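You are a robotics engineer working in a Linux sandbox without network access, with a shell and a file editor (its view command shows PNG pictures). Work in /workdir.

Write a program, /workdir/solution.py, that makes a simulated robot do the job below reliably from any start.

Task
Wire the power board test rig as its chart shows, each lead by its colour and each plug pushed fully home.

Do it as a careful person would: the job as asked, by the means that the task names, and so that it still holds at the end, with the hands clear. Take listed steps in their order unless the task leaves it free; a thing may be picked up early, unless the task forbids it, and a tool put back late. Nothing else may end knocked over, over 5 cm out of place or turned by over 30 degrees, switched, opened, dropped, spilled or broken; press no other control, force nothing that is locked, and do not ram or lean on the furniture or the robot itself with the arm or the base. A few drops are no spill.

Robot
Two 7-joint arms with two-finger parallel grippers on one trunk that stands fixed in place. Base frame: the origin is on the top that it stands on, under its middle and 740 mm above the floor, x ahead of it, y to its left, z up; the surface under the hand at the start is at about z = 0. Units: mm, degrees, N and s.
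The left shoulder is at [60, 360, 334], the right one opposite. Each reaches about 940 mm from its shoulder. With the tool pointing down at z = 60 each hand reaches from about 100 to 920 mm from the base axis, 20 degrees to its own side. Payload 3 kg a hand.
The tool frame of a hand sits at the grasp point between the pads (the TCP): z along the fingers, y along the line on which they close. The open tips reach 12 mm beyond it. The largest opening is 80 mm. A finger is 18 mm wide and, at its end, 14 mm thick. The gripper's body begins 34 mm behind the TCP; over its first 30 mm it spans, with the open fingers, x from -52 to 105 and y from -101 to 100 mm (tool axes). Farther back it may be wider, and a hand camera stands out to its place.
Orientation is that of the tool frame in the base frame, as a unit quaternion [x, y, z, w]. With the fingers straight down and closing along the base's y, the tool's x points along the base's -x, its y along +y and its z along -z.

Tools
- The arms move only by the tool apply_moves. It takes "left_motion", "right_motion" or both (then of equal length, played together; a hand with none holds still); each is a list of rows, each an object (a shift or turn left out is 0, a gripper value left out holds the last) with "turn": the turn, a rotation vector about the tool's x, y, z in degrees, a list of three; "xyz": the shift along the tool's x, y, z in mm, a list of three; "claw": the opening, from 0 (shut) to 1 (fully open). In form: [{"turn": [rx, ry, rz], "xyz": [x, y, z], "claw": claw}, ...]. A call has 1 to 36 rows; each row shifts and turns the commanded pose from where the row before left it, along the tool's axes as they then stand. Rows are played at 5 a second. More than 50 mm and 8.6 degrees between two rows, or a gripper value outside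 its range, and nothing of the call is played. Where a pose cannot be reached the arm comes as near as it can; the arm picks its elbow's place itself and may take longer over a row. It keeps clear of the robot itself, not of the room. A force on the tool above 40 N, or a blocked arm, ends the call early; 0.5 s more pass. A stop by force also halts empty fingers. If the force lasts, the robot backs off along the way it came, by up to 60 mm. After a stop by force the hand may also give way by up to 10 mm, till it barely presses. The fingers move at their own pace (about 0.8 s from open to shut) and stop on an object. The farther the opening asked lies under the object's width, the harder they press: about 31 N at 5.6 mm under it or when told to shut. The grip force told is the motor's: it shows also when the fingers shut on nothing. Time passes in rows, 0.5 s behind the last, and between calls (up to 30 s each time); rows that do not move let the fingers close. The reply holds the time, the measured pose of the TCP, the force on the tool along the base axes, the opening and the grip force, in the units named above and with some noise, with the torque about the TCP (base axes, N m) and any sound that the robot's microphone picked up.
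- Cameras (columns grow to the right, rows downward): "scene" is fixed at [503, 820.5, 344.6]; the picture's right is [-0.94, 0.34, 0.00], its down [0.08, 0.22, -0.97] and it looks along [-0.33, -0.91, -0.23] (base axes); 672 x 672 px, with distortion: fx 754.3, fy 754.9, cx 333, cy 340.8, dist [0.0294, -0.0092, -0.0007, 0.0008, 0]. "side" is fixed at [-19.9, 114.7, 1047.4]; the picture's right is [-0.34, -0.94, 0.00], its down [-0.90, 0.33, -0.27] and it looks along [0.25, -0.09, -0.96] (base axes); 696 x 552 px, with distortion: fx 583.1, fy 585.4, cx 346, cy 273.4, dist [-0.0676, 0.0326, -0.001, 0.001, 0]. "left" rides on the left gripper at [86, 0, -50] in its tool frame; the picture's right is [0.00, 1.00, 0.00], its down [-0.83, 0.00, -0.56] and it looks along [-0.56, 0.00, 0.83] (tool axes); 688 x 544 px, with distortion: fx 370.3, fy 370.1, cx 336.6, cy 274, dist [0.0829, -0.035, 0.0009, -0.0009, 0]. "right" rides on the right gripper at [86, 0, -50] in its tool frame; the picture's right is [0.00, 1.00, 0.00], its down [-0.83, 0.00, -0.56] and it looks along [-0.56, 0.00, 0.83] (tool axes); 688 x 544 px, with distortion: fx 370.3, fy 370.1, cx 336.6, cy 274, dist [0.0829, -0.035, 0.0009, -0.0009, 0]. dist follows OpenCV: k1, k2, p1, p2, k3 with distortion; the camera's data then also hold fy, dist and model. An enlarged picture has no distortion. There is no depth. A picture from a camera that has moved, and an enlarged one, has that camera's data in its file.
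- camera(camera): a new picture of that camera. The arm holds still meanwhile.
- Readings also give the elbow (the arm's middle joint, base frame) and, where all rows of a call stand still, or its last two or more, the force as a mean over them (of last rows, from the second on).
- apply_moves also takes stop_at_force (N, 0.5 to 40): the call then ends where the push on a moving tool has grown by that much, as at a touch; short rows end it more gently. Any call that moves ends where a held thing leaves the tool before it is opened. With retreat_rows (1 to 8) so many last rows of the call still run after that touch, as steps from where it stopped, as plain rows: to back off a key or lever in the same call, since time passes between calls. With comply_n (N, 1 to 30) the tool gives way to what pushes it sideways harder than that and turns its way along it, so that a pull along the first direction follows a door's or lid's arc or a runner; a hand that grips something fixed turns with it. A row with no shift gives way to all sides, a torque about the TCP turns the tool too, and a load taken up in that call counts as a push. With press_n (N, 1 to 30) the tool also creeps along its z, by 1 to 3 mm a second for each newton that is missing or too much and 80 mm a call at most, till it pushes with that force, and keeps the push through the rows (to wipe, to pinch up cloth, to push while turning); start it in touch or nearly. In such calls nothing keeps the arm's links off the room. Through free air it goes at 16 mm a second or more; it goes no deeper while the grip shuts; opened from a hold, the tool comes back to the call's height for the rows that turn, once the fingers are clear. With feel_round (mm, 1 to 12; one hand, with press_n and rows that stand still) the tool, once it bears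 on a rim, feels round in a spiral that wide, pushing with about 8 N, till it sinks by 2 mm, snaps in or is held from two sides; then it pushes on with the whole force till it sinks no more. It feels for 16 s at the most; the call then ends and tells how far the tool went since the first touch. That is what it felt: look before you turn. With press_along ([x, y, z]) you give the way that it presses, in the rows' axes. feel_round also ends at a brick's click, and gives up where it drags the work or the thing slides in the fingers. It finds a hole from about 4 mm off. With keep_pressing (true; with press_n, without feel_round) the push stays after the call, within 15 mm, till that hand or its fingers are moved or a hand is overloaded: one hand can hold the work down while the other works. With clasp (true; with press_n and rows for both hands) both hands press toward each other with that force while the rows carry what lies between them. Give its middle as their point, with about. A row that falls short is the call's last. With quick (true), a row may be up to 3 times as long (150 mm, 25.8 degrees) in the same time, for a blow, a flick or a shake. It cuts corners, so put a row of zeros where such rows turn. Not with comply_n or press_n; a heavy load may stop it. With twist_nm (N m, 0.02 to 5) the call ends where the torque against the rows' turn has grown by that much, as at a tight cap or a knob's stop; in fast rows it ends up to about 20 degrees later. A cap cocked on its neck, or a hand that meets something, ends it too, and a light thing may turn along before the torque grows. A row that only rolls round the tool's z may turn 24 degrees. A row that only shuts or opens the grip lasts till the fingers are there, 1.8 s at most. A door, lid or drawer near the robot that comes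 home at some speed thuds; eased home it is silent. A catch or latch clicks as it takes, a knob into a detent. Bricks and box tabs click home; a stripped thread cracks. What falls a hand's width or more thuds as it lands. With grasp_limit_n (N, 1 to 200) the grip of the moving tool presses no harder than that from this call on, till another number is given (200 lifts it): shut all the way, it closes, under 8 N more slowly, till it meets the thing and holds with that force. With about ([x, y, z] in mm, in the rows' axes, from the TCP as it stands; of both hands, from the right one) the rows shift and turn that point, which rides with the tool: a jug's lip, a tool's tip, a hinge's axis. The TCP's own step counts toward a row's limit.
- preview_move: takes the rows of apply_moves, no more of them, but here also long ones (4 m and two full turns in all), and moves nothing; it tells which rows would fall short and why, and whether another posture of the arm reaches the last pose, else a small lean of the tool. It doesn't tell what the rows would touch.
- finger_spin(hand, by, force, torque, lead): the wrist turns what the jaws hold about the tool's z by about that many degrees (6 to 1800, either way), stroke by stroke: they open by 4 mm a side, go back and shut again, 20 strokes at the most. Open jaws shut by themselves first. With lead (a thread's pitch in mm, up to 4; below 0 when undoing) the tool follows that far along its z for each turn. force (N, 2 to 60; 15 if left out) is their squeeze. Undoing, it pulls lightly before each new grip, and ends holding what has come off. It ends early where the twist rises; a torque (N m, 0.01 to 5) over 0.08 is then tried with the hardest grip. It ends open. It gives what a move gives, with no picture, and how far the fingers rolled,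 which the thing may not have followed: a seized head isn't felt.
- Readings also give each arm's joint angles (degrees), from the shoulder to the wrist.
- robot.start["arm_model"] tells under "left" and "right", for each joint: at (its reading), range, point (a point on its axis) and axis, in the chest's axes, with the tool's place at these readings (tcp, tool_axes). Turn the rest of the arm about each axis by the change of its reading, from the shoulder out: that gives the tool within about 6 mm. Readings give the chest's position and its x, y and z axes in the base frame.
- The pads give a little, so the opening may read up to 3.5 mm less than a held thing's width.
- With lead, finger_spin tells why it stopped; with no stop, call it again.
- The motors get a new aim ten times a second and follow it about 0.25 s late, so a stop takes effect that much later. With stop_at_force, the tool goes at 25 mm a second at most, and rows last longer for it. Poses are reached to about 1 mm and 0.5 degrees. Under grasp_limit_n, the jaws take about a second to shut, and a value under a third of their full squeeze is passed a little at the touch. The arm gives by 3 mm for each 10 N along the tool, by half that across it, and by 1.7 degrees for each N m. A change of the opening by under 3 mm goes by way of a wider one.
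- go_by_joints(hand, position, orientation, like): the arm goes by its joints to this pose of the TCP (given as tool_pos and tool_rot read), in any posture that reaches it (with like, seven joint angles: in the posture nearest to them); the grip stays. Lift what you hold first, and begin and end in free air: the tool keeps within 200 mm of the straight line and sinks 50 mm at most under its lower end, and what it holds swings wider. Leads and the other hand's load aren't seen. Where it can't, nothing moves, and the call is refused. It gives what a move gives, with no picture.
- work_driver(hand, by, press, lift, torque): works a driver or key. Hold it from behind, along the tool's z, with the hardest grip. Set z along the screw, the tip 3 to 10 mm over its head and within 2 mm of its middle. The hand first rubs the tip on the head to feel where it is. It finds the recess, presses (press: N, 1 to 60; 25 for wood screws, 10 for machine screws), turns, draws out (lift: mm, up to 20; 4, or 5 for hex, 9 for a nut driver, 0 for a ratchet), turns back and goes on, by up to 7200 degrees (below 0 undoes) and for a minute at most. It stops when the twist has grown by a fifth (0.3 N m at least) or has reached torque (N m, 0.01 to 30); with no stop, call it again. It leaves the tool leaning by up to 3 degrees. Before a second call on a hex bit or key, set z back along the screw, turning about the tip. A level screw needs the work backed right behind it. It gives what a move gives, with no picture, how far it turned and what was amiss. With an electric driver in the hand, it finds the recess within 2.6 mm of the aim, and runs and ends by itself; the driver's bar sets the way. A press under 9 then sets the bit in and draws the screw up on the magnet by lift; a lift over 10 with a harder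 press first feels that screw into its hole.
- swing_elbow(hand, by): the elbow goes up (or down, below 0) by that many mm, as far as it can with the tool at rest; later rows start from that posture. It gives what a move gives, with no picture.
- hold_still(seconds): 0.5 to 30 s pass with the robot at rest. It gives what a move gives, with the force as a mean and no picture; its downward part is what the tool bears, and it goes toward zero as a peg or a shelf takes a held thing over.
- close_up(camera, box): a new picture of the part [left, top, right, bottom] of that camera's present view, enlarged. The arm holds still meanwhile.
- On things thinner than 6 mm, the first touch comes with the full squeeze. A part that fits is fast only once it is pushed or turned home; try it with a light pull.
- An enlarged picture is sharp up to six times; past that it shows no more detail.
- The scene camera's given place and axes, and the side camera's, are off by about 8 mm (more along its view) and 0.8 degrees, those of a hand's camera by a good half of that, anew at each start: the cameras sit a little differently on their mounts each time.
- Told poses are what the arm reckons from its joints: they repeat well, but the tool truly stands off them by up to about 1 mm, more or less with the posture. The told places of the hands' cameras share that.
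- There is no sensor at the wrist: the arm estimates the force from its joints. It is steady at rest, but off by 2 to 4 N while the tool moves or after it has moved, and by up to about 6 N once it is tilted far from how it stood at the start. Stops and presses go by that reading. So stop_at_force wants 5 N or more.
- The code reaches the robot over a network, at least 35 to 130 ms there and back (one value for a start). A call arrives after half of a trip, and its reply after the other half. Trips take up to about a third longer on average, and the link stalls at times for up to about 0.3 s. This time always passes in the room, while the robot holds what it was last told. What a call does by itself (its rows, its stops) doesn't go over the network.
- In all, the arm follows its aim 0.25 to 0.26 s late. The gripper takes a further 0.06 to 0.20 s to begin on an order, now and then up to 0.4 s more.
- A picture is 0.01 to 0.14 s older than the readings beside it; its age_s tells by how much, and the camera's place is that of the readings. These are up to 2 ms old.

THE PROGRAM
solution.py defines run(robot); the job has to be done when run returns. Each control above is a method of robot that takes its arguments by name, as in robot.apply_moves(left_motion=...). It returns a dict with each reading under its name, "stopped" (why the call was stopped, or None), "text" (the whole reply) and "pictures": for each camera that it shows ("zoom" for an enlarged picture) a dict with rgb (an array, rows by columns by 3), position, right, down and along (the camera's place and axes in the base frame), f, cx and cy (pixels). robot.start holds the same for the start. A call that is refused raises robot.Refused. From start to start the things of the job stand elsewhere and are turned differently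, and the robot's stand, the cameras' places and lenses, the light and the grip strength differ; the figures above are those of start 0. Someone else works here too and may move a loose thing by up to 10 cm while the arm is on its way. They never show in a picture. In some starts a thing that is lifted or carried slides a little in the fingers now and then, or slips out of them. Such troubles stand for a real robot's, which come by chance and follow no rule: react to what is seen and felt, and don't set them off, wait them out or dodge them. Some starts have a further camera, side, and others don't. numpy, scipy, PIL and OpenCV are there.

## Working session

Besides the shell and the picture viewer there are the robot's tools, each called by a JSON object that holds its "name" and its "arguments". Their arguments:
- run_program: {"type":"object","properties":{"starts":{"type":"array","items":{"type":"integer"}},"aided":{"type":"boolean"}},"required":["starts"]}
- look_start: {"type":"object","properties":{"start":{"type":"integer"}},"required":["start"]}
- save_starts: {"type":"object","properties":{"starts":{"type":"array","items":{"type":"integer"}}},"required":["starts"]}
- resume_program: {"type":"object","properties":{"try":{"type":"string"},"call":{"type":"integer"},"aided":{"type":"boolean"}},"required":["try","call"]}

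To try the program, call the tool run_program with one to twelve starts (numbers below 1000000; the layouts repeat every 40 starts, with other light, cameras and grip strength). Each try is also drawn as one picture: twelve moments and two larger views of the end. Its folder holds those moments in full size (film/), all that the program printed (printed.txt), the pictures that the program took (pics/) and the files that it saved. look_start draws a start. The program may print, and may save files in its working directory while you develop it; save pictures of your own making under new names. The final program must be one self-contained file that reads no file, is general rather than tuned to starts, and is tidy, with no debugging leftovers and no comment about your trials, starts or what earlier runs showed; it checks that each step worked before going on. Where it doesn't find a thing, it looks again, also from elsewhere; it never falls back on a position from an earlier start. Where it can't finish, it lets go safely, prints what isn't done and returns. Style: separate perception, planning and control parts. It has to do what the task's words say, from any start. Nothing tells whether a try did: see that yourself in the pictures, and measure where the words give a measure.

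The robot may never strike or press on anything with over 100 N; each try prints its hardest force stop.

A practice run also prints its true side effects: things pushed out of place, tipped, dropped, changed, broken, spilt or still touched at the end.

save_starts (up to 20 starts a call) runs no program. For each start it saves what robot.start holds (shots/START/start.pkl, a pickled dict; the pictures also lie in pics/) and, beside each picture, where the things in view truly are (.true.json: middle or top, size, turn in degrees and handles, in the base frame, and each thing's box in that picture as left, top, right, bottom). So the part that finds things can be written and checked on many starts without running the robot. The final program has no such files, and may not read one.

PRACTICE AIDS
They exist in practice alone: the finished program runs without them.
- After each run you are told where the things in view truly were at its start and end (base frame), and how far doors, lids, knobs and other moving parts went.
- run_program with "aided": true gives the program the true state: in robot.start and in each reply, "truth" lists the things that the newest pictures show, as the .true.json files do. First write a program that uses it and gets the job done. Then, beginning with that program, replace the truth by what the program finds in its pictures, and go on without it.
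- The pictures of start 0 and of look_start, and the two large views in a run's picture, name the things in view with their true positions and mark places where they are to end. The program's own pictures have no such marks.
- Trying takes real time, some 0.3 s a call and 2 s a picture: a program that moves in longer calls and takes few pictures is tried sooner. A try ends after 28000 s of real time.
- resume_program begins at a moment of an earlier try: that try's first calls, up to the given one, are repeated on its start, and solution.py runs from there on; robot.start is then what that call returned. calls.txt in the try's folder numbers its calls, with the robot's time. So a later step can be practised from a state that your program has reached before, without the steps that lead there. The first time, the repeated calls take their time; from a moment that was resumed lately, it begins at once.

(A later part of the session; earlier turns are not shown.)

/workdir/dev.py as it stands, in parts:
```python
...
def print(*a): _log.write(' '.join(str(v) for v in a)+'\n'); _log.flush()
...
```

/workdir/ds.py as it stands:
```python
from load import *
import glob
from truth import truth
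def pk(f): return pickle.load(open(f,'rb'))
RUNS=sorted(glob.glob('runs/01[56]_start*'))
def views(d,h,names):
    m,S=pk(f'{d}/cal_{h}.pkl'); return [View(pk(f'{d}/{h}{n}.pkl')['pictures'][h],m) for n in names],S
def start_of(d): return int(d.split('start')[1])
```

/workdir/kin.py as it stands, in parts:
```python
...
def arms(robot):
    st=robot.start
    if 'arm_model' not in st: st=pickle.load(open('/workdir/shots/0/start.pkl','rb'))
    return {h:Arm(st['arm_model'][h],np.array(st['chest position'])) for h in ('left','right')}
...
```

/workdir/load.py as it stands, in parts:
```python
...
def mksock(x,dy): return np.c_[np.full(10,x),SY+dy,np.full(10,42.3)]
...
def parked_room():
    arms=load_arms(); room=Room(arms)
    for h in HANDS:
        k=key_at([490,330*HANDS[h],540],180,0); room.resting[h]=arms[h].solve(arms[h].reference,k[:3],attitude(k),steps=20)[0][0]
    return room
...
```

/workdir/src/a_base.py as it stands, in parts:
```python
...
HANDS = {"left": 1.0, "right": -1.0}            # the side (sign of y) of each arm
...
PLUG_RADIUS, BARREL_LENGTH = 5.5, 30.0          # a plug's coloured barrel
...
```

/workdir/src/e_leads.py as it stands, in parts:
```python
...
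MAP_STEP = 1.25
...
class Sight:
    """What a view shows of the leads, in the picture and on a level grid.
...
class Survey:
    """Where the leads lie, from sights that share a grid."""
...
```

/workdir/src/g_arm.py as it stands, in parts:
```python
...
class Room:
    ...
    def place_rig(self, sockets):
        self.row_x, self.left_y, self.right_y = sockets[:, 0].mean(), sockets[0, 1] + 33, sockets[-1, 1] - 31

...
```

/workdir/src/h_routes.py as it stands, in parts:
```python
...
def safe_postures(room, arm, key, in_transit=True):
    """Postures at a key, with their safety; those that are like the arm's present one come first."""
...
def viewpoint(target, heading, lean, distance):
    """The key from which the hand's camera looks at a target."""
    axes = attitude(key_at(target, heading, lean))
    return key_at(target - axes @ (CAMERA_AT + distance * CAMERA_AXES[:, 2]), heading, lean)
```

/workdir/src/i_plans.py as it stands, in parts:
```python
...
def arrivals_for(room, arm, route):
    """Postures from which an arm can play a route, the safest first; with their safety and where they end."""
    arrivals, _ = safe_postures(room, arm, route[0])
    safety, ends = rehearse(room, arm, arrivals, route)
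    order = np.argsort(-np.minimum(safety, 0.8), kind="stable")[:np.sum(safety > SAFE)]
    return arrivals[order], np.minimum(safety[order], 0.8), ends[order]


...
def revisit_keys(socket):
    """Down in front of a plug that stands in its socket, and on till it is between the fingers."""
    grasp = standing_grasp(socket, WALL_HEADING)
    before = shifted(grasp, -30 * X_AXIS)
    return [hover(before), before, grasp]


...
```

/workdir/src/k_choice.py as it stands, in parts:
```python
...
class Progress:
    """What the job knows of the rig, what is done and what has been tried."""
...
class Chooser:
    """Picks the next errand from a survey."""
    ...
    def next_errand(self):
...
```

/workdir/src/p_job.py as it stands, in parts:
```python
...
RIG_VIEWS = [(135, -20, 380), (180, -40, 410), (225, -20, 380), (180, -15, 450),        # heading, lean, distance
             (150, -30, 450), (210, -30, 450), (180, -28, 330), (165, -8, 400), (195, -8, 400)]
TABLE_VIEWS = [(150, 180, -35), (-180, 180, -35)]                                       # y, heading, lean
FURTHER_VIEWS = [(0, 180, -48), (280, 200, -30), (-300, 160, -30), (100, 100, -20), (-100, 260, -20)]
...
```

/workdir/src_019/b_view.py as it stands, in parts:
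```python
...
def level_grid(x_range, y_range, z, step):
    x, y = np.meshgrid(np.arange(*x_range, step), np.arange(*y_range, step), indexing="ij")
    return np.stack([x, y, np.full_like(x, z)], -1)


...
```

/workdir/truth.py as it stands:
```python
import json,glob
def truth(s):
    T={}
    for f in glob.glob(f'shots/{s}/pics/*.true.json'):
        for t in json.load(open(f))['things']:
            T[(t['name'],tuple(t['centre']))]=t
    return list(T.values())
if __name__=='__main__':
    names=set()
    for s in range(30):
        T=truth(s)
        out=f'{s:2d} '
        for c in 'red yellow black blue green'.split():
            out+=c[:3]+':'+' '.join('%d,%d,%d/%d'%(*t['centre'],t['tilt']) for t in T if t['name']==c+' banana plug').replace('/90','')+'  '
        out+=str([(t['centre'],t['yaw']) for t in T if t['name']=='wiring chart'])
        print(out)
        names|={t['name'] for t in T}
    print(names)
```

```bash
cd /workdir && cat > t4.py <<'E'
from ds import *
def dev_errand(e):
    return e and f"{e.kind} {e.plan.hand} m {e.merit:.2f}/{e.plan.merit:.2f} plug {e.plug.front[:2].round()} s {e.socket} at {e.plan.approach[-1].round()} to {e.plan.onward[-1].round()}"
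room=parked_room(); arms=room.arms
W={'red': [0, 2], 'yellow': [3, 4], 'green': [7, 9], 'blue': [6, 8], 'black': [1, 5]}
for d in RUNS[:3]:
    V,S=views(d,'left',['s0','s1']); room.place_rig(S)
    grid=level_grid((-70,room.front_x-2),(-470,450),PLUG_RADIUS,MAP_STEP)
    sv=Survey([Sight(v,grid,room.solid_distance) for v in V]); print(d,S[0])
    ch=Chooser(room,Progress(S,W),sv)
    print(dev_errand(ch.next_errand()))
for x,dy in ((356,0),(307,60),(356,-40),(307,-40),(356,80)):
    S=mksock(x,dy); room.place_rig(S); out=[]
    for k in range(10):
        h='right' if S[k,1]>0 else 'left'
        out.append(([int(len(safe_postures(room,arms[h],viewpoint(np.array([x,S[k,1].clip(-150,150),42.3]),180,lean,350)))[0])>0) for lean in (10,3,-4)],len(arrivals_for(room,arms[h],revisit_keys(S[k]))[0])))
    print(x,dy,out)
    for h in HANDS:
        print(h,[len(safe_postures(room,arms[h],viewpoint(np.array([room.front_x - 90, y, 0]), hd, lean, 380))[0]) for y,hd,lean in TABLE_VIEWS+FURTHER_VIEWS],[len(safe_postures(room,arms[h],viewpoint(S.mean(0),*v))[0]) for v in RIG_VIEWS])
E
python3 t4.py
```

```text
  File "/workdir/t4.py", line 16
    out.append(([int(len(safe_postures(room,arms[h],viewpoint(np.array([x,S[k,1].clip(-150,150),42.3]),180,lean,350)))[0])>0) for lean in (10,3,-4)],len(arrivals_for(room,arms[h],revisit_keys(S[k]))[0])))
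                                                                                                                            ^
SyntaxError: closing parenthesis ')' does not match opening parenthesis '['
```

```bash
cd /workdir && sed -i 's/180,lean,350)))\[0\])>0)/180,lean,350))[0])>0)/' t4.py && python3 t4.py
```

```text
runs/015_start2 [307.13 232.92  42.45]
plug right m 0.62/0.76 plug [232. 230.] s 1 at [232. 208.  13. -90.   0.] to [ 237.  189.   71. -180.  -10.]
runs/016_start1 [358.05 182.1   42.67]
plug left m 0.67/0.76 plug [ 267. -245.] s 9 at [ 271. -223.   13.   80.    0.] to [ 288. -284.   71.  180.  -10.]
runs/016_start10 [357.28 132.21  42.75]
plug left m 0.70/0.72 plug [ 301. -304.] s 5 at [ 301. -281.   13.   90.    0.] to [ 288. -143.   71.  180.  -10.]
356 0 [([1, 1, 1], 22), ([1, 1, 1], 25), ([1, 1, 1], 29), ([1, 1, 1], 25), ([1, 1, 1], 27), ([1, 1, 1], 25), ([1, 1, 1], 23), ([1, 1, 1], 30), ([1, 1, 1], 26), ([1, 1, 1], 23)]
left [26, 32, 35, 26, 27, 25, 12] [32, 31, 25, 25, 33, 29, 31, 26, 26]
right [36, 21, 33, 28, 14, 12, 15] [22, 34, 28, 20, 26, 35, 31, 24, 18]
307 60 [([0, 1, 1], 15), ([0, 1, 1], 21), ([0, 1, 1], 26), ([1, 1, 1], 26), ([1, 1, 1], 26), ([0, 1, 1], 19), ([1, 1, 1], 24), ([1, 1, 1], 27), ([1, 1, 1], 26), ([0, 1, 1], 26)]
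left [27, 31, 32, 23, 22, 27, 10] [31, 39, 24, 21, 26, 26, 24, 18, 19]
right [30, 10, 29, 26, 10, 3, 7] [18, 29, 27, 13, 23, 32, 28, 20, 12]
356 -40 [([1, 1, 1], 27), ([1, 1, 1], 26), ([1, 1, 1], 26), ([1, 1, 1], 26), ([1, 1, 1], 24), ([1, 1, 1], 23), ([1, 1, 1], 30), ([1, 1, 1], 28), ([1, 1, 1], 21), ([1, 1, 1], 24)]
left [26, 32, 35, 26, 27, 25, 12] [27, 35, 27, 25, 30, 30, 38, 26, 28]
right [36, 23, 34, 28, 16, 12, 23] [21, 38, 28, 22, 27, 30, 32, 21, 21]
307 -40 [([0, 1, 1], 22), ([0, 1, 1], 22), ([1, 1, 1], 25), ([1, 1, 1], 28), ([1, 1, 1], 26), ([1, 1, 1], 28), ([1, 1, 1], 25), ([0, 1, 1], 27), ([0, 1, 1], 23), ([0, 1, 1], 22)]
left [27, 31, 32, 23, 22, 27, 10] [28, 32, 19, 25, 31, 30, 36, 25, 23]
right [30, 18, 32, 26, 15, 10, 23] [24, 38, 29, 21, 22, 23, 25, 18, 18]
356 80 [([1, 1, 1], 13), ([1, 1, 1], 12), ([1, 1, 1], 15), ([1, 1, 1], 15), ([0, 1, 1], 10), ([0, 0, 0], 9), ([1, 1, 1], 30), ([1, 1, 1], 23), ([1, 1, 1], 29), ([1, 1, 1], 26)]
left [26, 32, 35, 26, 27, 25, 12] [27, 36, 19, 25, 30, 30, 30, 26, 19]
right [21, 0, 17, 21, 3, 0, 0] [7, 18, 17, 6, 16, 15, 17, 8, 0]
```

{"name": "run_program", "arguments": {"starts": [0,1,2,3,4,5,7,8,10,12], "aided": true}}

```text
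start 0: the program ran to its end; ended at 1369 s after 694 calls; force stops 0; side effects: none; picture: runs/023_start0/film.png
truly, at the start (base frame, mm): red test lead middle [198.0, 75.0, 4.0]; red banana plug middle [209.0, 224.0, 6.0], turned 2.0 degrees; red banana plug middle [173.0, -74.0, 6.0], turned -10.0 degrees; yellow test lead middle [198.0, 51.0, 2.0]; yellow banana plug middle [152.0, 195.0, 6.0], turned 13.0 degrees; yellow banana plug middle [232.0, -97.0, 6.0], turned 2.0 degrees; black test lead middle [277.0, 34.0, 3.0]; black banana plug middle [304.0, 239.0, 6.0], turned -11.0 degrees; black banana plug middle [243.0, -170.0, 9.0], turned 170.0 degrees; blue test lead middle [222.0, -181.0, 2.0]; blue banana plug middle [213.0, -30.0, 6.0], turned 1.0 degrees; blue banana plug middle [226.0, -333.0, 6.0], turned -4.0 degrees; green test lead middle [254.0, -99.0, 2.0]; green banana plug middle [269.0, 52.0, 6.0], turned -13.0 degrees; green banana plug middle [240.0, -250.0, 6.0], turned -13.0 degrees; wiring chart middle [596.0, 57.0, 133.0], turned -90.0 degrees
truly, at the end (base frame, mm): red test lead middle [396.0, 176.0, 106.0]; red banana plug middle [358.0, 232.0, 50.0], turned -168.0 degrees; red banana plug middle [358.0, 110.0, 49.0], turned 51.0 degrees; yellow test lead middle [325.0, 43.0, 58.0]; yellow banana plug middle [358.0, 66.0, 49.0], turned 179.0 degrees; yellow banana plug middle [358.0, -5.0, 49.0], turned 1.0 degrees; black test lead middle [328.0, 58.0, 59.0]; black banana plug middle [358.0, 188.0, 49.0], turned 45.0 degrees; black banana plug middle [358.0, -43.0, 49.0], turned -180.0 degrees; blue test lead middle [326.0, -132.0, 86.0]; blue banana plug middle [358.0, -81.0, 49.0], turned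 -92.0 degrees; blue banana plug middle [358.0, -190.0, 49.0], turned 180.0 degrees; green test lead middle [327.0, -174.0, 52.0]; green banana plug middle [358.0, -119.0, 49.0], turned -180.0 degrees; green banana plug middle [358.0, -234.0, 49.0], turned -2.0 degrees

start 1: the program ran to its end; ended at 22 s after 18 calls; force stops 0; side effects: none; picture: runs/023_start1/film.png
truly, at the start (base frame, mm): red test lead middle [83.0, -42.0, 2.0]; red banana plug middle [118.0, 106.0, 6.0], turned -19.0 degrees; red banana plug middle [48.0, -190.0, 6.0], turned -19.0 degrees; yellow test lead middle [256.0, 57.0, 3.0]; yellow banana plug middle [262.0, 209.0, 6.0], turned -8.0 degrees; yellow banana plug middle [247.0, -94.0, 10.0], turned 26.0 degrees; black test lead middle [262.0, -118.0, 2.0]; black banana plug middle [212.0, 83.0, 6.0], turned 11.0 degrees; black banana plug middle [313.0, -318.0, 6.0], turned 11.0 degrees; blue test lead middle [188.0, -197.0, 2.0]; blue banana plug middle [212.0, -47.0, 6.0], turned -14.0 degrees; blue banana plug middle [164.0, -347.0, 6.0], turned -14.0 degrees; green test lead middle [273.0, -83.0, 7.0]; green banana plug middle [270.0, 69.0, 6.0], turned -176.0 degrees; green banana plug middle [270.0, -235.0, 6.0], turned -7.0 degrees; wiring chart middle [595.0, -28.0, 133.0], turned -88.0 degrees
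truly, at the end (base frame, mm): red test lead middle [83.0, -42.0, 2.0]; red banana plug middle [118.0, 106.0, 6.0], turned -19.0 degrees; red banana plug middle [48.0, -190.0, 6.0], turned -19.0 degrees; yellow test lead middle [256.0, 57.0, 3.0]; yellow banana plug middle [262.0, 209.0, 6.0], turned -8.0 degrees; yellow banana plug middle [247.0, -94.0, 10.0], turned 26.0 degrees; black test lead middle [262.0, -118.0, 2.0]; black banana plug middle [212.0, 83.0, 6.0], turned 11.0 degrees; black banana plug middle [313.0, -318.0, 6.0], turned 11.0 degrees; blue test lead middle [188.0, -197.0, 2.0]; blue banana plug middle [212.0, -47.0, 6.0], turned -14.0 degrees; blue banana plug middle [164.0, -347.0, 6.0], turned -14.0 degrees; green test lead middle [273.0, -83.0, 7.0]; green banana plug middle [270.0, 69.0, 6.0], turned -176.0 degrees; green banana plug middle [270.0, -235.0, 6.0], turned -7.0 degrees

start 2: the program ran to its end; ended at 27 s after 21 calls; force stops 0; side effects: none; picture: runs/023_start2/film.png
truly, at the start (base frame, mm): red test lead middle [46.0, 53.0, 2.0]; red banana plug middle [-6.0, 195.0, 6.0], turned 17.0 degrees; red banana plug middle [93.0, -91.0, 9.0], turned 159.0 degrees; yellow test lead middle [120.0, -13.0, 2.0]; yellow banana plug middle [150.0, 136.0, 6.0], turned -12.0 degrees; yellow banana plug middle [85.0, -160.0, 6.0], turned -15.0 degrees; black test lead middle [245.0, 15.0, 2.0]; black banana plug middle [233.0, 222.0, 6.0], turned 1.0 degrees; black banana plug middle [257.0, -192.0, 6.0], turned 1.0 degrees; blue test lead middle [128.0, -76.0, 3.0]; blue banana plug middle [89.0, 71.0, 6.0], turned 5.0 degrees; blue banana plug middle [165.0, -223.0, 6.0], turned 11.0 degrees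; green test lead middle [207.0, -158.0, 2.0]; green banana plug middle [214.0, -7.0, 6.0], turned -8.0 degrees; green banana plug middle [200.0, -310.0, 6.0], turned -8.0 degrees; wiring chart middle [545.0, 37.0, 133.0], turned -91.0 degrees
truly, at the end (base frame, mm): red test lead middle [46.0, 53.0, 2.0]; red banana plug middle [-6.0, 195.0, 6.0], turned 17.0 degrees; red banana plug middle [93.0, -91.0, 9.0], turned 159.0 degrees; yellow test lead middle [120.0, -13.0, 2.0]; yellow banana plug middle [150.0, 136.0, 6.0], turned -12.0 degrees; yellow banana plug middle [85.0, -160.0, 6.0], turned -15.0 degrees; black test lead middle [245.0, 15.0, 2.0]; black banana plug middle [233.0, 222.0, 6.0], turned 1.0 degrees; black banana plug middle [257.0, -192.0, 6.0], turned 1.0 degrees; blue test lead middle [128.0, -76.0, 3.0]; blue banana plug middle [89.0, 71.0, 6.0], turned 5.0 degrees; blue banana plug middle [165.0, -223.0, 6.0], turned 11.0 degrees; green test lead middle [207.0, -158.0, 2.0]; green banana plug middle [214.0, -7.0, 6.0], turned -8.0 degrees; green banana plug middle [200.0, -310.0, 6.0], turned -8.0 degrees

start 3: the program ran to its end; ended at 906 s after 466 calls; force stops 0; side effects: none; picture: runs/023_start3/film.png
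truly, at the start (base frame, mm): red test lead middle [158.0, 55.0, 4.0]; red banana plug middle [118.0, 189.0, 6.0], turned -171.0 degrees; red banana plug middle [269.0, 28.0, 16.0], turned 125.0 degrees; yellow test lead middle [221.0, 95.0, 2.0]; yellow banana plug middle [224.0, 247.0, 6.0], turned -6.0 degrees; yellow banana plug middle [218.0, -57.0, 6.0], turned -6.0 degrees; black test lead middle [256.0, -8.0, 2.0]; black banana plug middle [273.0, 198.0, 6.0], turned -7.0 degrees; black banana plug middle [239.0, -214.0, 6.0], turned -7.0 degrees; blue test lead middle [172.0, -79.0, 7.0]; blue banana plug middle [155.0, 71.0, 6.0], turned -165.0 degrees; blue banana plug middle [200.0, -228.0, 6.0], turned 14.0 degrees; green test lead middle [260.0, -126.0, 2.0]; green banana plug middle [277.0, 25.0, 6.0], turned -54.0 degrees; green banana plug middle [243.0, -277.0, 6.0], turned -11.0 degrees; wiring chart middle [598.0, -9.0, 133.0], turned -89.0 degrees
truly, at the end (base frame, mm): red test lead middle [330.0, 172.0, 116.0]; red banana plug middle [358.0, 232.0, 49.0], turned 0.0 degrees; red banana plug middle [358.0, 110.0, 49.0], turned -180.0 degrees; yellow test lead middle [320.0, 43.0, 74.0]; yellow banana plug middle [358.0, 66.0, 49.0], turned -180.0 degrees; yellow banana plug middle [358.0, -5.0, 49.0], turned -44.0 degrees; black test lead middle [366.0, 53.0, 79.0]; black banana plug middle [358.0, 188.0, 49.0], turned -180.0 degrees; black banana plug middle [358.0, -43.0, 49.0], turned 0.0 degrees; blue test lead middle [336.0, -131.0, 118.0]; blue banana plug middle [358.0, -81.0, 49.0], turned 44.0 degrees; blue banana plug middle [358.0, -190.0, 49.0], turned 89.0 degrees; green test lead middle [358.0, -183.0, 82.0]; green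 banana plug middle [358.0, -119.0, 49.0], turned 134.0 degrees; green banana plug middle [358.0, -234.0, 49.0], turned 1.0 degrees

start 4: the program ran to its end; ended at 26 s after 21 calls; force stops 0; side effects: none; picture: runs/023_start4/film.png
truly, at the start (base frame, mm): red test lead middle [69.0, -50.0, 2.0]; red banana plug middle [49.0, 100.0, 6.0], turned 3.0 degrees; red banana plug middle [90.0, -201.0, 6.0], turned 2.0 degrees; yellow test lead middle [133.0, 13.0, 2.0]; yellow banana plug middle [157.0, 163.0, 6.0], turned -14.0 degrees; yellow banana plug middle [109.0, -137.0, 6.0], turned -14.0 degrees; black test lead middle [211.0, -8.0, 3.0]; black banana plug middle [220.0, 194.0, 6.0], turned -20.0 degrees; black banana plug middle [238.0, -211.0, 6.0], turned 1.0 degrees; blue test lead middle [184.0, -166.0, 2.0]; blue banana plug middle [172.0, -15.0, 6.0], turned -1.0 degrees; blue banana plug middle [195.0, -318.0, 6.0], turned -1.0 degrees; green test lead middle [216.0, -92.0, 2.0]; green banana plug middle [241.0, 57.0, 6.0], turned -21.0 degrees; green banana plug middle [203.0, -244.0, 6.0], turned -11.0 degrees; wiring chart middle [551.0, -36.0, 133.0], turned -90.0 degrees
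truly, at the end (base frame, mm): red test lead middle [69.0, -50.0, 2.0]; red banana plug middle [49.0, 100.0, 6.0], turned 3.0 degrees; red banana plug middle [90.0, -201.0, 6.0], turned 2.0 degrees; yellow test lead middle [133.0, 13.0, 2.0]; yellow banana plug middle [157.0, 163.0, 6.0], turned -14.0 degrees; yellow banana plug middle [109.0, -137.0, 6.0], turned -14.0 degrees; black test lead middle [211.0, -8.0, 3.0]; black banana plug middle [220.0, 194.0, 6.0], turned -20.0 degrees; black banana plug middle [238.0, -211.0, 6.0], turned 1.0 degrees; blue test lead middle [184.0, -166.0, 2.0]; blue banana plug middle [172.0, -15.0, 6.0], turned -1.0 degrees; blue banana plug middle [195.0, -318.0, 6.0], turned -1.0 degrees; green test lead middle [216.0, -92.0, 2.0]; green banana plug middle [241.0, 57.0, 6.0], turned -21.0 degrees; green banana plug middle [203.0, -244.0, 6.0], turned -11.0 degrees

start 5: the program ran to its end; ended at 32 s after 25 calls; force stops 0; side effects: none; picture: runs/023_start5/film.png
truly, at the start (base frame, mm): red test lead middle [140.0, 48.0, 2.0]; red banana plug middle [147.0, 200.0, 6.0], turned -8.0 degrees; red banana plug middle [133.0, -103.0, 6.0], turned -8.0 degrees; yellow test lead middle [190.0, 186.0, 2.0]; yellow banana plug middle [192.0, 338.0, 6.0], turned -5.0 degrees; yellow banana plug middle [189.0, 34.0, 6.0], turned -6.0 degrees; black test lead middle [246.0, 33.0, 2.0]; black banana plug middle [229.0, 239.0, 6.0], turned 2.0 degrees; black banana plug middle [264.0, -173.0, 6.0], turned 2.0 degrees; blue test lead middle [175.0, -123.0, 2.0]; blue banana plug middle [160.0, 28.0, 6.0], turned 1.0 degrees; blue banana plug middle [191.0, -275.0, 6.0], turned 1.0 degrees; green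 test lead middle [207.0, 11.0, 2.0]; green banana plug middle [224.0, 162.0, 6.0], turned -11.0 degrees; green banana plug middle [191.0, -140.0, 6.0], turned -11.0 degrees; wiring chart middle [548.0, 84.0, 133.0], turned -91.0 degrees
truly, at the end (base frame, mm): red test lead middle [140.0, 48.0, 2.0]; red banana plug middle [147.0, 200.0, 6.0], turned -8.0 degrees; red banana plug middle [133.0, -103.0, 6.0], turned -8.0 degrees; yellow test lead middle [190.0, 186.0, 2.0]; yellow banana plug middle [192.0, 338.0, 6.0], turned -5.0 degrees; yellow banana plug middle [189.0, 34.0, 6.0], turned -6.0 degrees; black test lead middle [246.0, 33.0, 2.0]; black banana plug middle [229.0, 239.0, 6.0], turned 2.0 degrees; black banana plug middle [264.0, -173.0, 6.0], turned 2.0 degrees; blue test lead middle [175.0, -123.0, 2.0]; blue banana plug middle [160.0, 28.0, 6.0], turned 1.0 degrees; blue banana plug middle [191.0, -275.0, 6.0], turned 1.0 degrees; green test lead middle [207.0, 11.0, 2.0]; green banana plug middle [224.0, 162.0, 6.0], turned -11.0 degrees; green banana plug middle [191.0, -140.0, 6.0], turned -11.0 degrees; wiring chart middle [548.0, 84.0, 133.0], turned -91.0 degrees

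start 7: the program ran to its end; ended at 843 s after 452 calls; force stops 0; side effects: none; picture: runs/023_start7/film.png
truly, at the start (base frame, mm): red test lead middle [145.0, 6.0, 2.0]; red banana plug middle [162.0, 157.0, 6.0], turned -11.0 degrees; red banana plug middle [129.0, -145.0, 6.0], turned -12.0 degrees; yellow test lead middle [219.0, 135.0, 2.0]; yellow banana plug middle [199.0, 285.0, 6.0], turned 3.0 degrees; yellow banana plug middle [241.0, -16.0, 6.0], turned 3.0 degrees; black test lead middle [302.0, 18.0, 2.0]; black banana plug middle [301.0, 225.0, 6.0], turned -2.0 degrees; black banana plug middle [303.0, -189.0, 6.0], turned -2.0 degrees; blue test lead middle [169.0, -64.0, 2.0]; blue banana plug middle [200.0, 85.0, 6.0], turned -16.0 degrees; blue banana plug middle [139.0, -213.0, 6.0], turned -17.0 degrees; green test lead middle [254.0, -35.0, 2.0]; green banana plug middle [274.0, 116.0, 6.0], turned -12.0 degrees; green banana plug middle [234.0, -185.0, 6.0], turned -13.0 degrees; wiring chart middle [593.0, 11.0, 133.0], turned -91.0 degrees
truly, at the end (base frame, mm): red test lead middle [356.0, 141.0, 79.0]; red banana plug middle [358.0, 232.0, 49.0], turned -179.0 degrees; red banana plug middle [358.0, 110.0, 49.0], turned 1.0 degrees; yellow test lead middle [319.0, 31.0, 75.0]; yellow banana plug middle [358.0, 66.0, 49.0], turned 134.0 degrees; yellow banana plug middle [358.0, -5.0, 49.0], turned 0.0 degrees; black test lead middle [406.0, 67.0, 91.0]; black banana plug middle [358.0, 188.0, 49.0], turned 180.0 degrees; black banana plug middle [358.0, -43.0, 49.0], turned 44.0 degrees; blue test lead middle [331.0, -131.0, 123.0]; blue banana plug middle [358.0, -81.0, 49.0], turned 179.0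 degrees; blue banana plug middle [358.0, -190.0, 49.0], turned 2.0 degrees; green test lead middle [386.0, -183.0, 122.0]; green banana plug middle [358.0, -234.0, 50.0], turned 126.0 degrees; green banana plug middle [358.0, -119.0, 49.0], turned 2.0 degrees

start 8: the program ran to its end; ended at 807 s after 429 calls; force stops 0; side effects: none; picture: runs/023_start8/film.png
truly, at the start (base frame, mm): red test lead middle [159.0, 30.0, 2.0]; red banana plug middle [166.0, 181.0, 6.0], turned -8.0 degrees; red banana plug middle [153.0, -122.0, 6.0], turned -8.0 degrees; yellow test lead middle [218.0, 93.0, 2.0]; yellow banana plug middle [212.0, 245.0, 6.0], turned -3.0 degrees; yellow banana plug middle [225.0, -58.0, 6.0], turned -3.0 degrees; black test lead middle [307.0, 13.0, 2.0]; black banana plug middle [298.0, 220.0, 6.0], turned 0.0 degrees; black banana plug middle [315.0, -194.0, 6.0], turned 0.0 degrees; blue test lead middle [191.0, -88.0, 2.0]; blue banana plug middle [191.0, 64.0, 6.0], turned -5.0 degrees; blue banana plug middle [192.0, -240.0, 6.0], turned -5.0 degrees; green test lead middle [271.0, -115.0, 2.0]; green banana plug middle [280.0, 37.0, 6.0], turned -8.0 degrees; green banana plug middle [261.0, -267.0, 6.0], turned -8.0 degrees; wiring chart middle [589.0, -7.0, 133.0], turned -93.0 degrees
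truly, at the end (base frame, mm): red test lead middle [337.0, 169.0, 126.0]; red banana plug middle [358.0, 232.0, 49.0], turned -179.0 degrees; red banana plug middle [358.0, 110.0, 49.0], turned 45.0 degrees; yellow test lead middle [388.0, 39.0, 113.0]; yellow banana plug middle [358.0, 66.0, 49.0], turned 134.0 degrees; yellow banana plug middle [358.0, -5.0, 49.0], turned 0.0 degrees; black test lead middle [394.0, 75.0, 82.0]; black banana plug middle [358.0, 188.0, 49.0], turned -90.0 degrees; black banana plug middle [358.0, -43.0, 49.0], turned -93.0 degrees; blue test lead middle [328.0, -127.0, 121.0]; blue banana plug middle [358.0, -81.0, 49.0], turned -180.0 degrees; blue banana plug middle [358.0, -190.0, 49.0], turned -45.0 degrees; green test lead middle [339.0, -168.0, 98.0]; green banana plug middle [358.0, -119.0, 49.0], turned 179.0 degrees; green banana plug middle [358.0, -234.0, 51.0], turned -1.0 degrees

start 10: the program ran to its end; ended at 21 s after 18 calls; force stops 0; side effects: none; picture: runs/023_start10/film.png
truly, at the start (base frame, mm): red test lead middle [176.0, -60.0, 4.0]; red banana plug middle [181.0, 89.0, 6.0], turned 5.0 degrees; red banana plug middle [157.0, -210.0, 6.0], turned -12.0 degrees; yellow test lead middle [235.0, -50.0, 2.0]; yellow banana plug middle [229.0, 102.0, 6.0], turned -2.0 degrees; yellow banana plug middle [242.0, -202.0, 6.0], turned -3.0 degrees; black test lead middle [299.0, -86.0, 2.0]; black banana plug middle [296.0, 120.0, 6.0], turned -2.0 degrees; black banana plug middle [301.0, -293.0, 6.0], turned -2.0 degrees; blue test lead middle [180.0, -161.0, 2.0]; blue banana plug middle [147.0, -12.0, 6.0], turned 11.0 degrees; blue banana plug middle [205.0, -310.0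, 6.0], turned 5.0 degrees; green test lead middle [259.0, -183.0, 2.0]; green banana plug middle [265.0, -31.0, 6.0], turned -7.0 degrees; green banana plug middle [254.0, -335.0, 6.0], turned -7.0 degrees; wiring chart middle [587.0, -121.0, 133.0], turned -92.0 degrees
truly, at the end (base frame, mm): red test lead middle [176.0, -60.0, 4.0]; red banana plug middle [181.0, 89.0, 6.0], turned 5.0 degrees; red banana plug middle [157.0, -210.0, 6.0], turned -12.0 degrees; yellow test lead middle [235.0, -50.0, 2.0]; yellow banana plug middle [229.0, 102.0, 6.0], turned -2.0 degrees; yellow banana plug middle [242.0, -202.0, 6.0], turned -3.0 degrees; black test lead middle [299.0, -86.0, 2.0]; black banana plug middle [296.0, 120.0, 6.0], turned -2.0 degrees; black banana plug middle [301.0, -293.0, 6.0], turned -2.0 degrees; blue test lead middle [180.0, -161.0, 2.0]; blue banana plug middle [147.0, -12.0, 6.0], turned 11.0 degrees; blue banana plug middle [205.0, -310.0, 6.0], turned 5.0 degrees; green test lead middle [259.0, -183.0, 2.0]; green banana plug middle [265.0, -31.0, 6.0], turned -7.0 degrees; green banana plug middle [254.0, -335.0, 6.0], turned -7.0 degrees

start 12: the program ran to its end; ended at 1860 s after 994 calls; force stops 3, the hardest at 47 N; side effects: none; picture: runs/023_start12/film.png
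truly, at the start (base frame, mm): red test lead middle [97.0, 13.0, 2.0]; red banana plug middle [58.0, 160.0, 6.0], turned 10.0 degrees; red banana plug middle [136.0, -134.0, 6.0], turned 10.0 degrees; yellow test lead middle [230.0, 77.0, 2.0]; yellow banana plug middle [221.0, 229.0, 6.0], turned -2.0 degrees; yellow banana plug middle [239.0, -74.0, 6.0], turned -2.0 degrees; black test lead middle [312.0, -26.0, 2.0]; black banana plug middle [308.0, 180.0, 6.0], turned -2.0 degrees; black banana plug middle [315.0, -233.0, 6.0], turned -1.0 degrees; blue test lead middle [197.0, -77.0, 2.0]; blue banana plug middle [192.0, 74.0, 6.0], turned -3.0 degrees; blue banana plug middle [202.0, -229.0, 6.0], turned -3.0 degrees; green test lead middle [264.0, -167.0, 2.0]; green banana plug middle [282.0, -16.0, 6.0], turned -11.0 degrees; green banana plug middle [247.0, -318.0, 6.0], turned -12.0 degrees; wiring chart middle [592.0, -10.0, 133.0], turned -92.0 degrees
truly, at the end (base frame, mm): red test lead middle [337.0, 157.0, 94.0]; red banana plug middle [358.0, 232.0, 49.0], turned 44.0 degrees; red banana plug middle [358.0, 110.0, 49.0], turned 45.0 degrees; yellow test lead middle [339.0, 48.0, 80.0]; yellow banana plug middle [358.0, 66.0, 49.0], turned 134.0 degrees; yellow banana plug middle [358.0, -5.0, 49.0], turned 6.0 degrees; black test lead middle [319.0, 82.0, 41.0]; black banana plug middle [358.0, 188.0, 50.0], turned -100.0 degrees; black banana plug middle [358.0, -43.0, 49.0], turned -169.0 degrees; blue test lead middle [329.0, -132.0, 125.0]; blue banana plug middle [358.0, -81.0, 49.0], turned -180.0 degrees; blue banana plug middle [358.0, -190.0, 49.0], turned -44.0 degrees; green test lead middle [398.0, -180.0, 104.0]; green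 banana plug middle [358.0, -119.0, 49.0], turned -178.0 degrees; green banana plug middle [358.0, -234.0, 49.0], turned -45.0 degrees
```

```bash
cd /workdir; sort -k4 -n -r mem.txt | head -2; for s in 1 2 4 5 10; do echo == $s; grep -v '^  #' runs/023_start$s/log.txt | cut -c1-200 | head -5; done; for s in 0 3 7 8 12; do echo == $s; grep 'SETBACK\|STOP\|HEARD\|True$' runs/023_start$s/log.txt | grep -v '^insert\|^push' | cut -c1-170;  grep -c '^DO' runs/023_start$s/log.txt; tail -1 runs/023_start$s/log.txt; done
```

```text
21:51:33 Mem: 3984 1021 2875 13 314 2962 0.08 0.15 0.11 3/152 5177
21:50:03 Mem: 3984 1020 2917 13 274 2964 0.37 0.21 0.13 2/152 5159
== 1
SETBACK 15 look_from>travel_to the right arm has no safe posture at [332. -38. 334. 135. -20.]
SETBACK 15 look_from>travel_to the right arm has no safe posture at [428. -59. 357. 180. -40.]
SETBACK 15 look_from>travel_to the right arm has no safe posture at [332. -80. 334. 225. -20.]
SETBACK 15 look_from>travel_to the right arm has no safe posture at [275. -59. 397. 180. -15.]
SETBACK 15 look_from>travel_to the right arm has no safe posture at [367. -67. 405. 150. -30.]
== 2
SETBACK 18 look_from>travel_to the right arm has no safe posture at [291.  18. 334. 135. -20.]
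SETBACK 18 look_from>travel_to the right arm has no safe posture at [386.  -3. 357. 180. -40.]
SETBACK 18 look_from>travel_to the right arm has no safe posture at [291. -24. 334. 225. -20.]
SETBACK 18 look_from>travel_to the right arm has no safe posture at [233.  -3. 397. 180. -15.]
SETBACK 18 look_from>travel_to the right arm has no safe posture at [326. -11. 405. 150. -30.]
== 4
SETBACK 18 look_from>travel_to the right arm has no safe posture at [283. -42. 334. 135. -20.]
SETBACK 18 look_from>travel_to the right arm has no safe posture at [379. -63. 357. 180. -40.]
SETBACK 18 look_from>travel_to the right arm has no safe posture at [283. -84. 334. 225. -20.]
SETBACK 18 look_from>travel_to the right arm has no safe posture at [226. -63. 397. 180. -15.]
SETBACK 18 look_from>travel_to the right arm has no safe posture at [318. -71. 405. 150. -30.]
== 5
SETBACK 15 look_from>travel_to the right arm has no safe posture at [293.  64. 334. 135. -20.]
SETBACK 15 look_from>travel_to>travel the right arm finds no way
SETBACK 18 look_from>travel_to the right arm has no safe posture at [236.  43. 397. 180. -15.]
SETBACK 18 look_from>travel_to the right arm has no safe posture at [329.  35. 405. 150. -30.]
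SETBACK 22 look_from>travel_to the right arm has no safe posture at [219.  68. 340. 165.  -8.]
== 10
SETBACK 15 look_from>travel_to the right arm has no safe posture at [335. -84. 334. 135. -20.]
SETBACK 15 look_from>travel_to the right arm has no safe posture at [ 431. -105.  357.  180.  -40.]
SETBACK 15 look_from>travel_to the right arm has no safe posture at [ 335. -126.  334.  225.  -20.]
SETBACK 15 look_from>travel_to the right arm has no safe posture at [ 278. -105.  397.  180.  -15.]
SETBACK 15 look_from>travel_to the right arm has no safe posture at [ 370. -113.  405.  150.  -30.]
== 0
SETBACK 95 drag>roomy_grasp the left hand has too little room there
SETBACK 392 rake>find_hold>look_closely>travel>call>call go_by_joints was refused: it found no way there; nothing moved
collar 457 [354. 187.  42.] True
22
The rig is wired as its chart shows.
== 3
13
The rig is wired as its chart shows.
== 7
SETBACK 101 plug_in>pick_up the green plug is not where it was seen
12
The rig is wired as its chart shows.
== 8
SETBACK 396 look_from>travel_to>travel>call>call go_by_joints was refused: it found no way there; nothing moved
SETBACK 403 look_from>travel_to>travel>call>call go_by_joints was refused: it found no way there; nothing moved
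11
The rig is wired as its chart shows.
== 12
SETBACK 113 plug_in>pick_up the black plug is not where it was seen
SETBACK 132 drag>take_hold the fingers came down on something
SETBACK 233 drag>find_hold the black lead is not where it was seen
SETBACK 252 drag>find_hold the black lead is not where it was seen
SETBACK 271 drag>find_hold the black lead is not where it was seen
SETBACK 290 drag>find_hold the black lead is not where it was seen
SETBACK 437 rake the right hand was stopped in row 17 (right hand): the force on the tool changed by as much as was asked; the commanded pose now lies on the row's line, 
SETBACK 638 plug_in>pick_up>roomy_grasp the left hand has too little room there
collar 687 [357. 110.  42.] True
STOP 740 stopped (right hand): the force on the tool passed its limit at 47 N (the readings are from after th
SETBACK 740 look_from>travel_to>travel the right hand was stopped (right hand): the force on the tool passed its limit at 47 N (the readings are from after the stop); the
HEARD 741 pop, thud
STOP 741 stopped (right hand): the force on the tool passed its limit at 42 N (the readings are from after th
SETBACK 741 look_from>travel_to>travel the right hand was stopped (right hand): the force on the tool passed its limit at 42 N (the readings are from after the stop); the
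collar 744 [357. 110.  42.] True
collar 790 [356. 233.  42.] True
collar 891 [356. 233.  42.] True
30
The rig is wired as its chart shows.
```

```bash
cd /workdir && grep '^  #' runs/023_start1/log.txt | cut -c1-130; sed -n '/^def why/,$p' load.py | tail -8; grep -h -A3 'def parked_room' *.py
```

```text
  #1 apply l 5  [469.4, 106.1, 480.3] q [ 22 -15   9 113   2  82  30] F [2.0, 1.3, -0.3] w 79.9   t 1.6
  #2 apply r 6  [469.1, -330.0, 480.0] q [  1 -27   2 124   1  82   3] F [1.1, -1.2, -0.6] w 79.9   t 3.4
  #3 go_by r 0  [490.0, -330.2, 539.8] q [  1 -22   2 111   1  91   3] F [0.6, -0.6, 0.3] w 79.9   t 4.5
  #4 go_by l 0  [251.5, -0.2, 397.0] q [ 32 -23  21 130  20  82  46] F [1.6, 0.7, 0.1] w 79.9   t 6.0
  #5 camera left
  #6 go_by l 0  [331.8, -38.1, 334.2] q [ 34   1  21 115   3  84   8] F [1.5, 1.4, 1.0] w 79.9   t 8.2
  #7 camera left
  #8 go_by l 0  [427.2, -58.5, 356.6] q [ 28  21  14  88  21 102  41] F [1.9, -0.7, -3.6] w 79.9   t 9.8
  #9 camera left
  #10 go_by l 0  [331.8, -80.3, 334.4] q [ 35  -7  17 127  26  59  84] F [0.2, 0.7, -3.2] w 79.9   t 11.7
  #11 camera left
  #12 go_by l 0  [274.6, -59.0, 396.2] q [ 39 -12  18 120  16  80  52] F [1.5, -0.8, -0.9] w 79.9   t 13.3
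  #13 camera left
  #14 apply l 1  [274.6, -58.8, 396.4] q [ 39 -12  18 120  16  80  52] F [1.4, -1.0, -0.8] w 20.1   t 16.5
  #15 go_by l 0  [490.1, 330.3, 540.6] q [ 32 -24 -22 110  -8  92  12] F [0.2, -0.3, 1.0] w 20.1   t 18.5
  #16 apply r 1  [489.9, -330.2, 539.9] q [  1 -22   2 111   1  91   3] F [1.1, 0.2, 3.0] w 20.1   t 20.2
  #17 apply l 1  [490.3, 330.2, 539.8] q [ 32 -24 -22 110  -8  92  12] F [0.2, -0.2, 1.2] w 20.1   t 21.0
  #18 go_by l 0  [490.3, 330.2, 539.8] q [ 32 -24 -22 110  -8  92  12] F [0.1, 0.0, 1.2] w 20.1   t 21.8
    return room
def walk(room,arm,q,route):
    q=np.atleast_2d(q)
    for n,(a,b) in enumerate(zip(route[:-1],route[1:])):
        for key in trace([a,b],35,9):
            q,e=arm.solve(q,key[:3],attitude(key),steps=3)
            if room.safety(arm,q)[0]<SAFE or e[0]>1.6: return f'leg {n}/{len(route)-1} key {key.round()} q {q[0].round()} {why(room,arm,q)} e {e[0]:.1f}'
    return 'ok'
def parked_room():
    arms=load_arms(); room=Room(arms)
    for h in HANDS:
        k=key_at([490,330*HANDS[h],540],180,0); room.resting[h]=arms[h].solve(arms[h].reference,k[:3],attitude(k),steps=20)[0][0]
```

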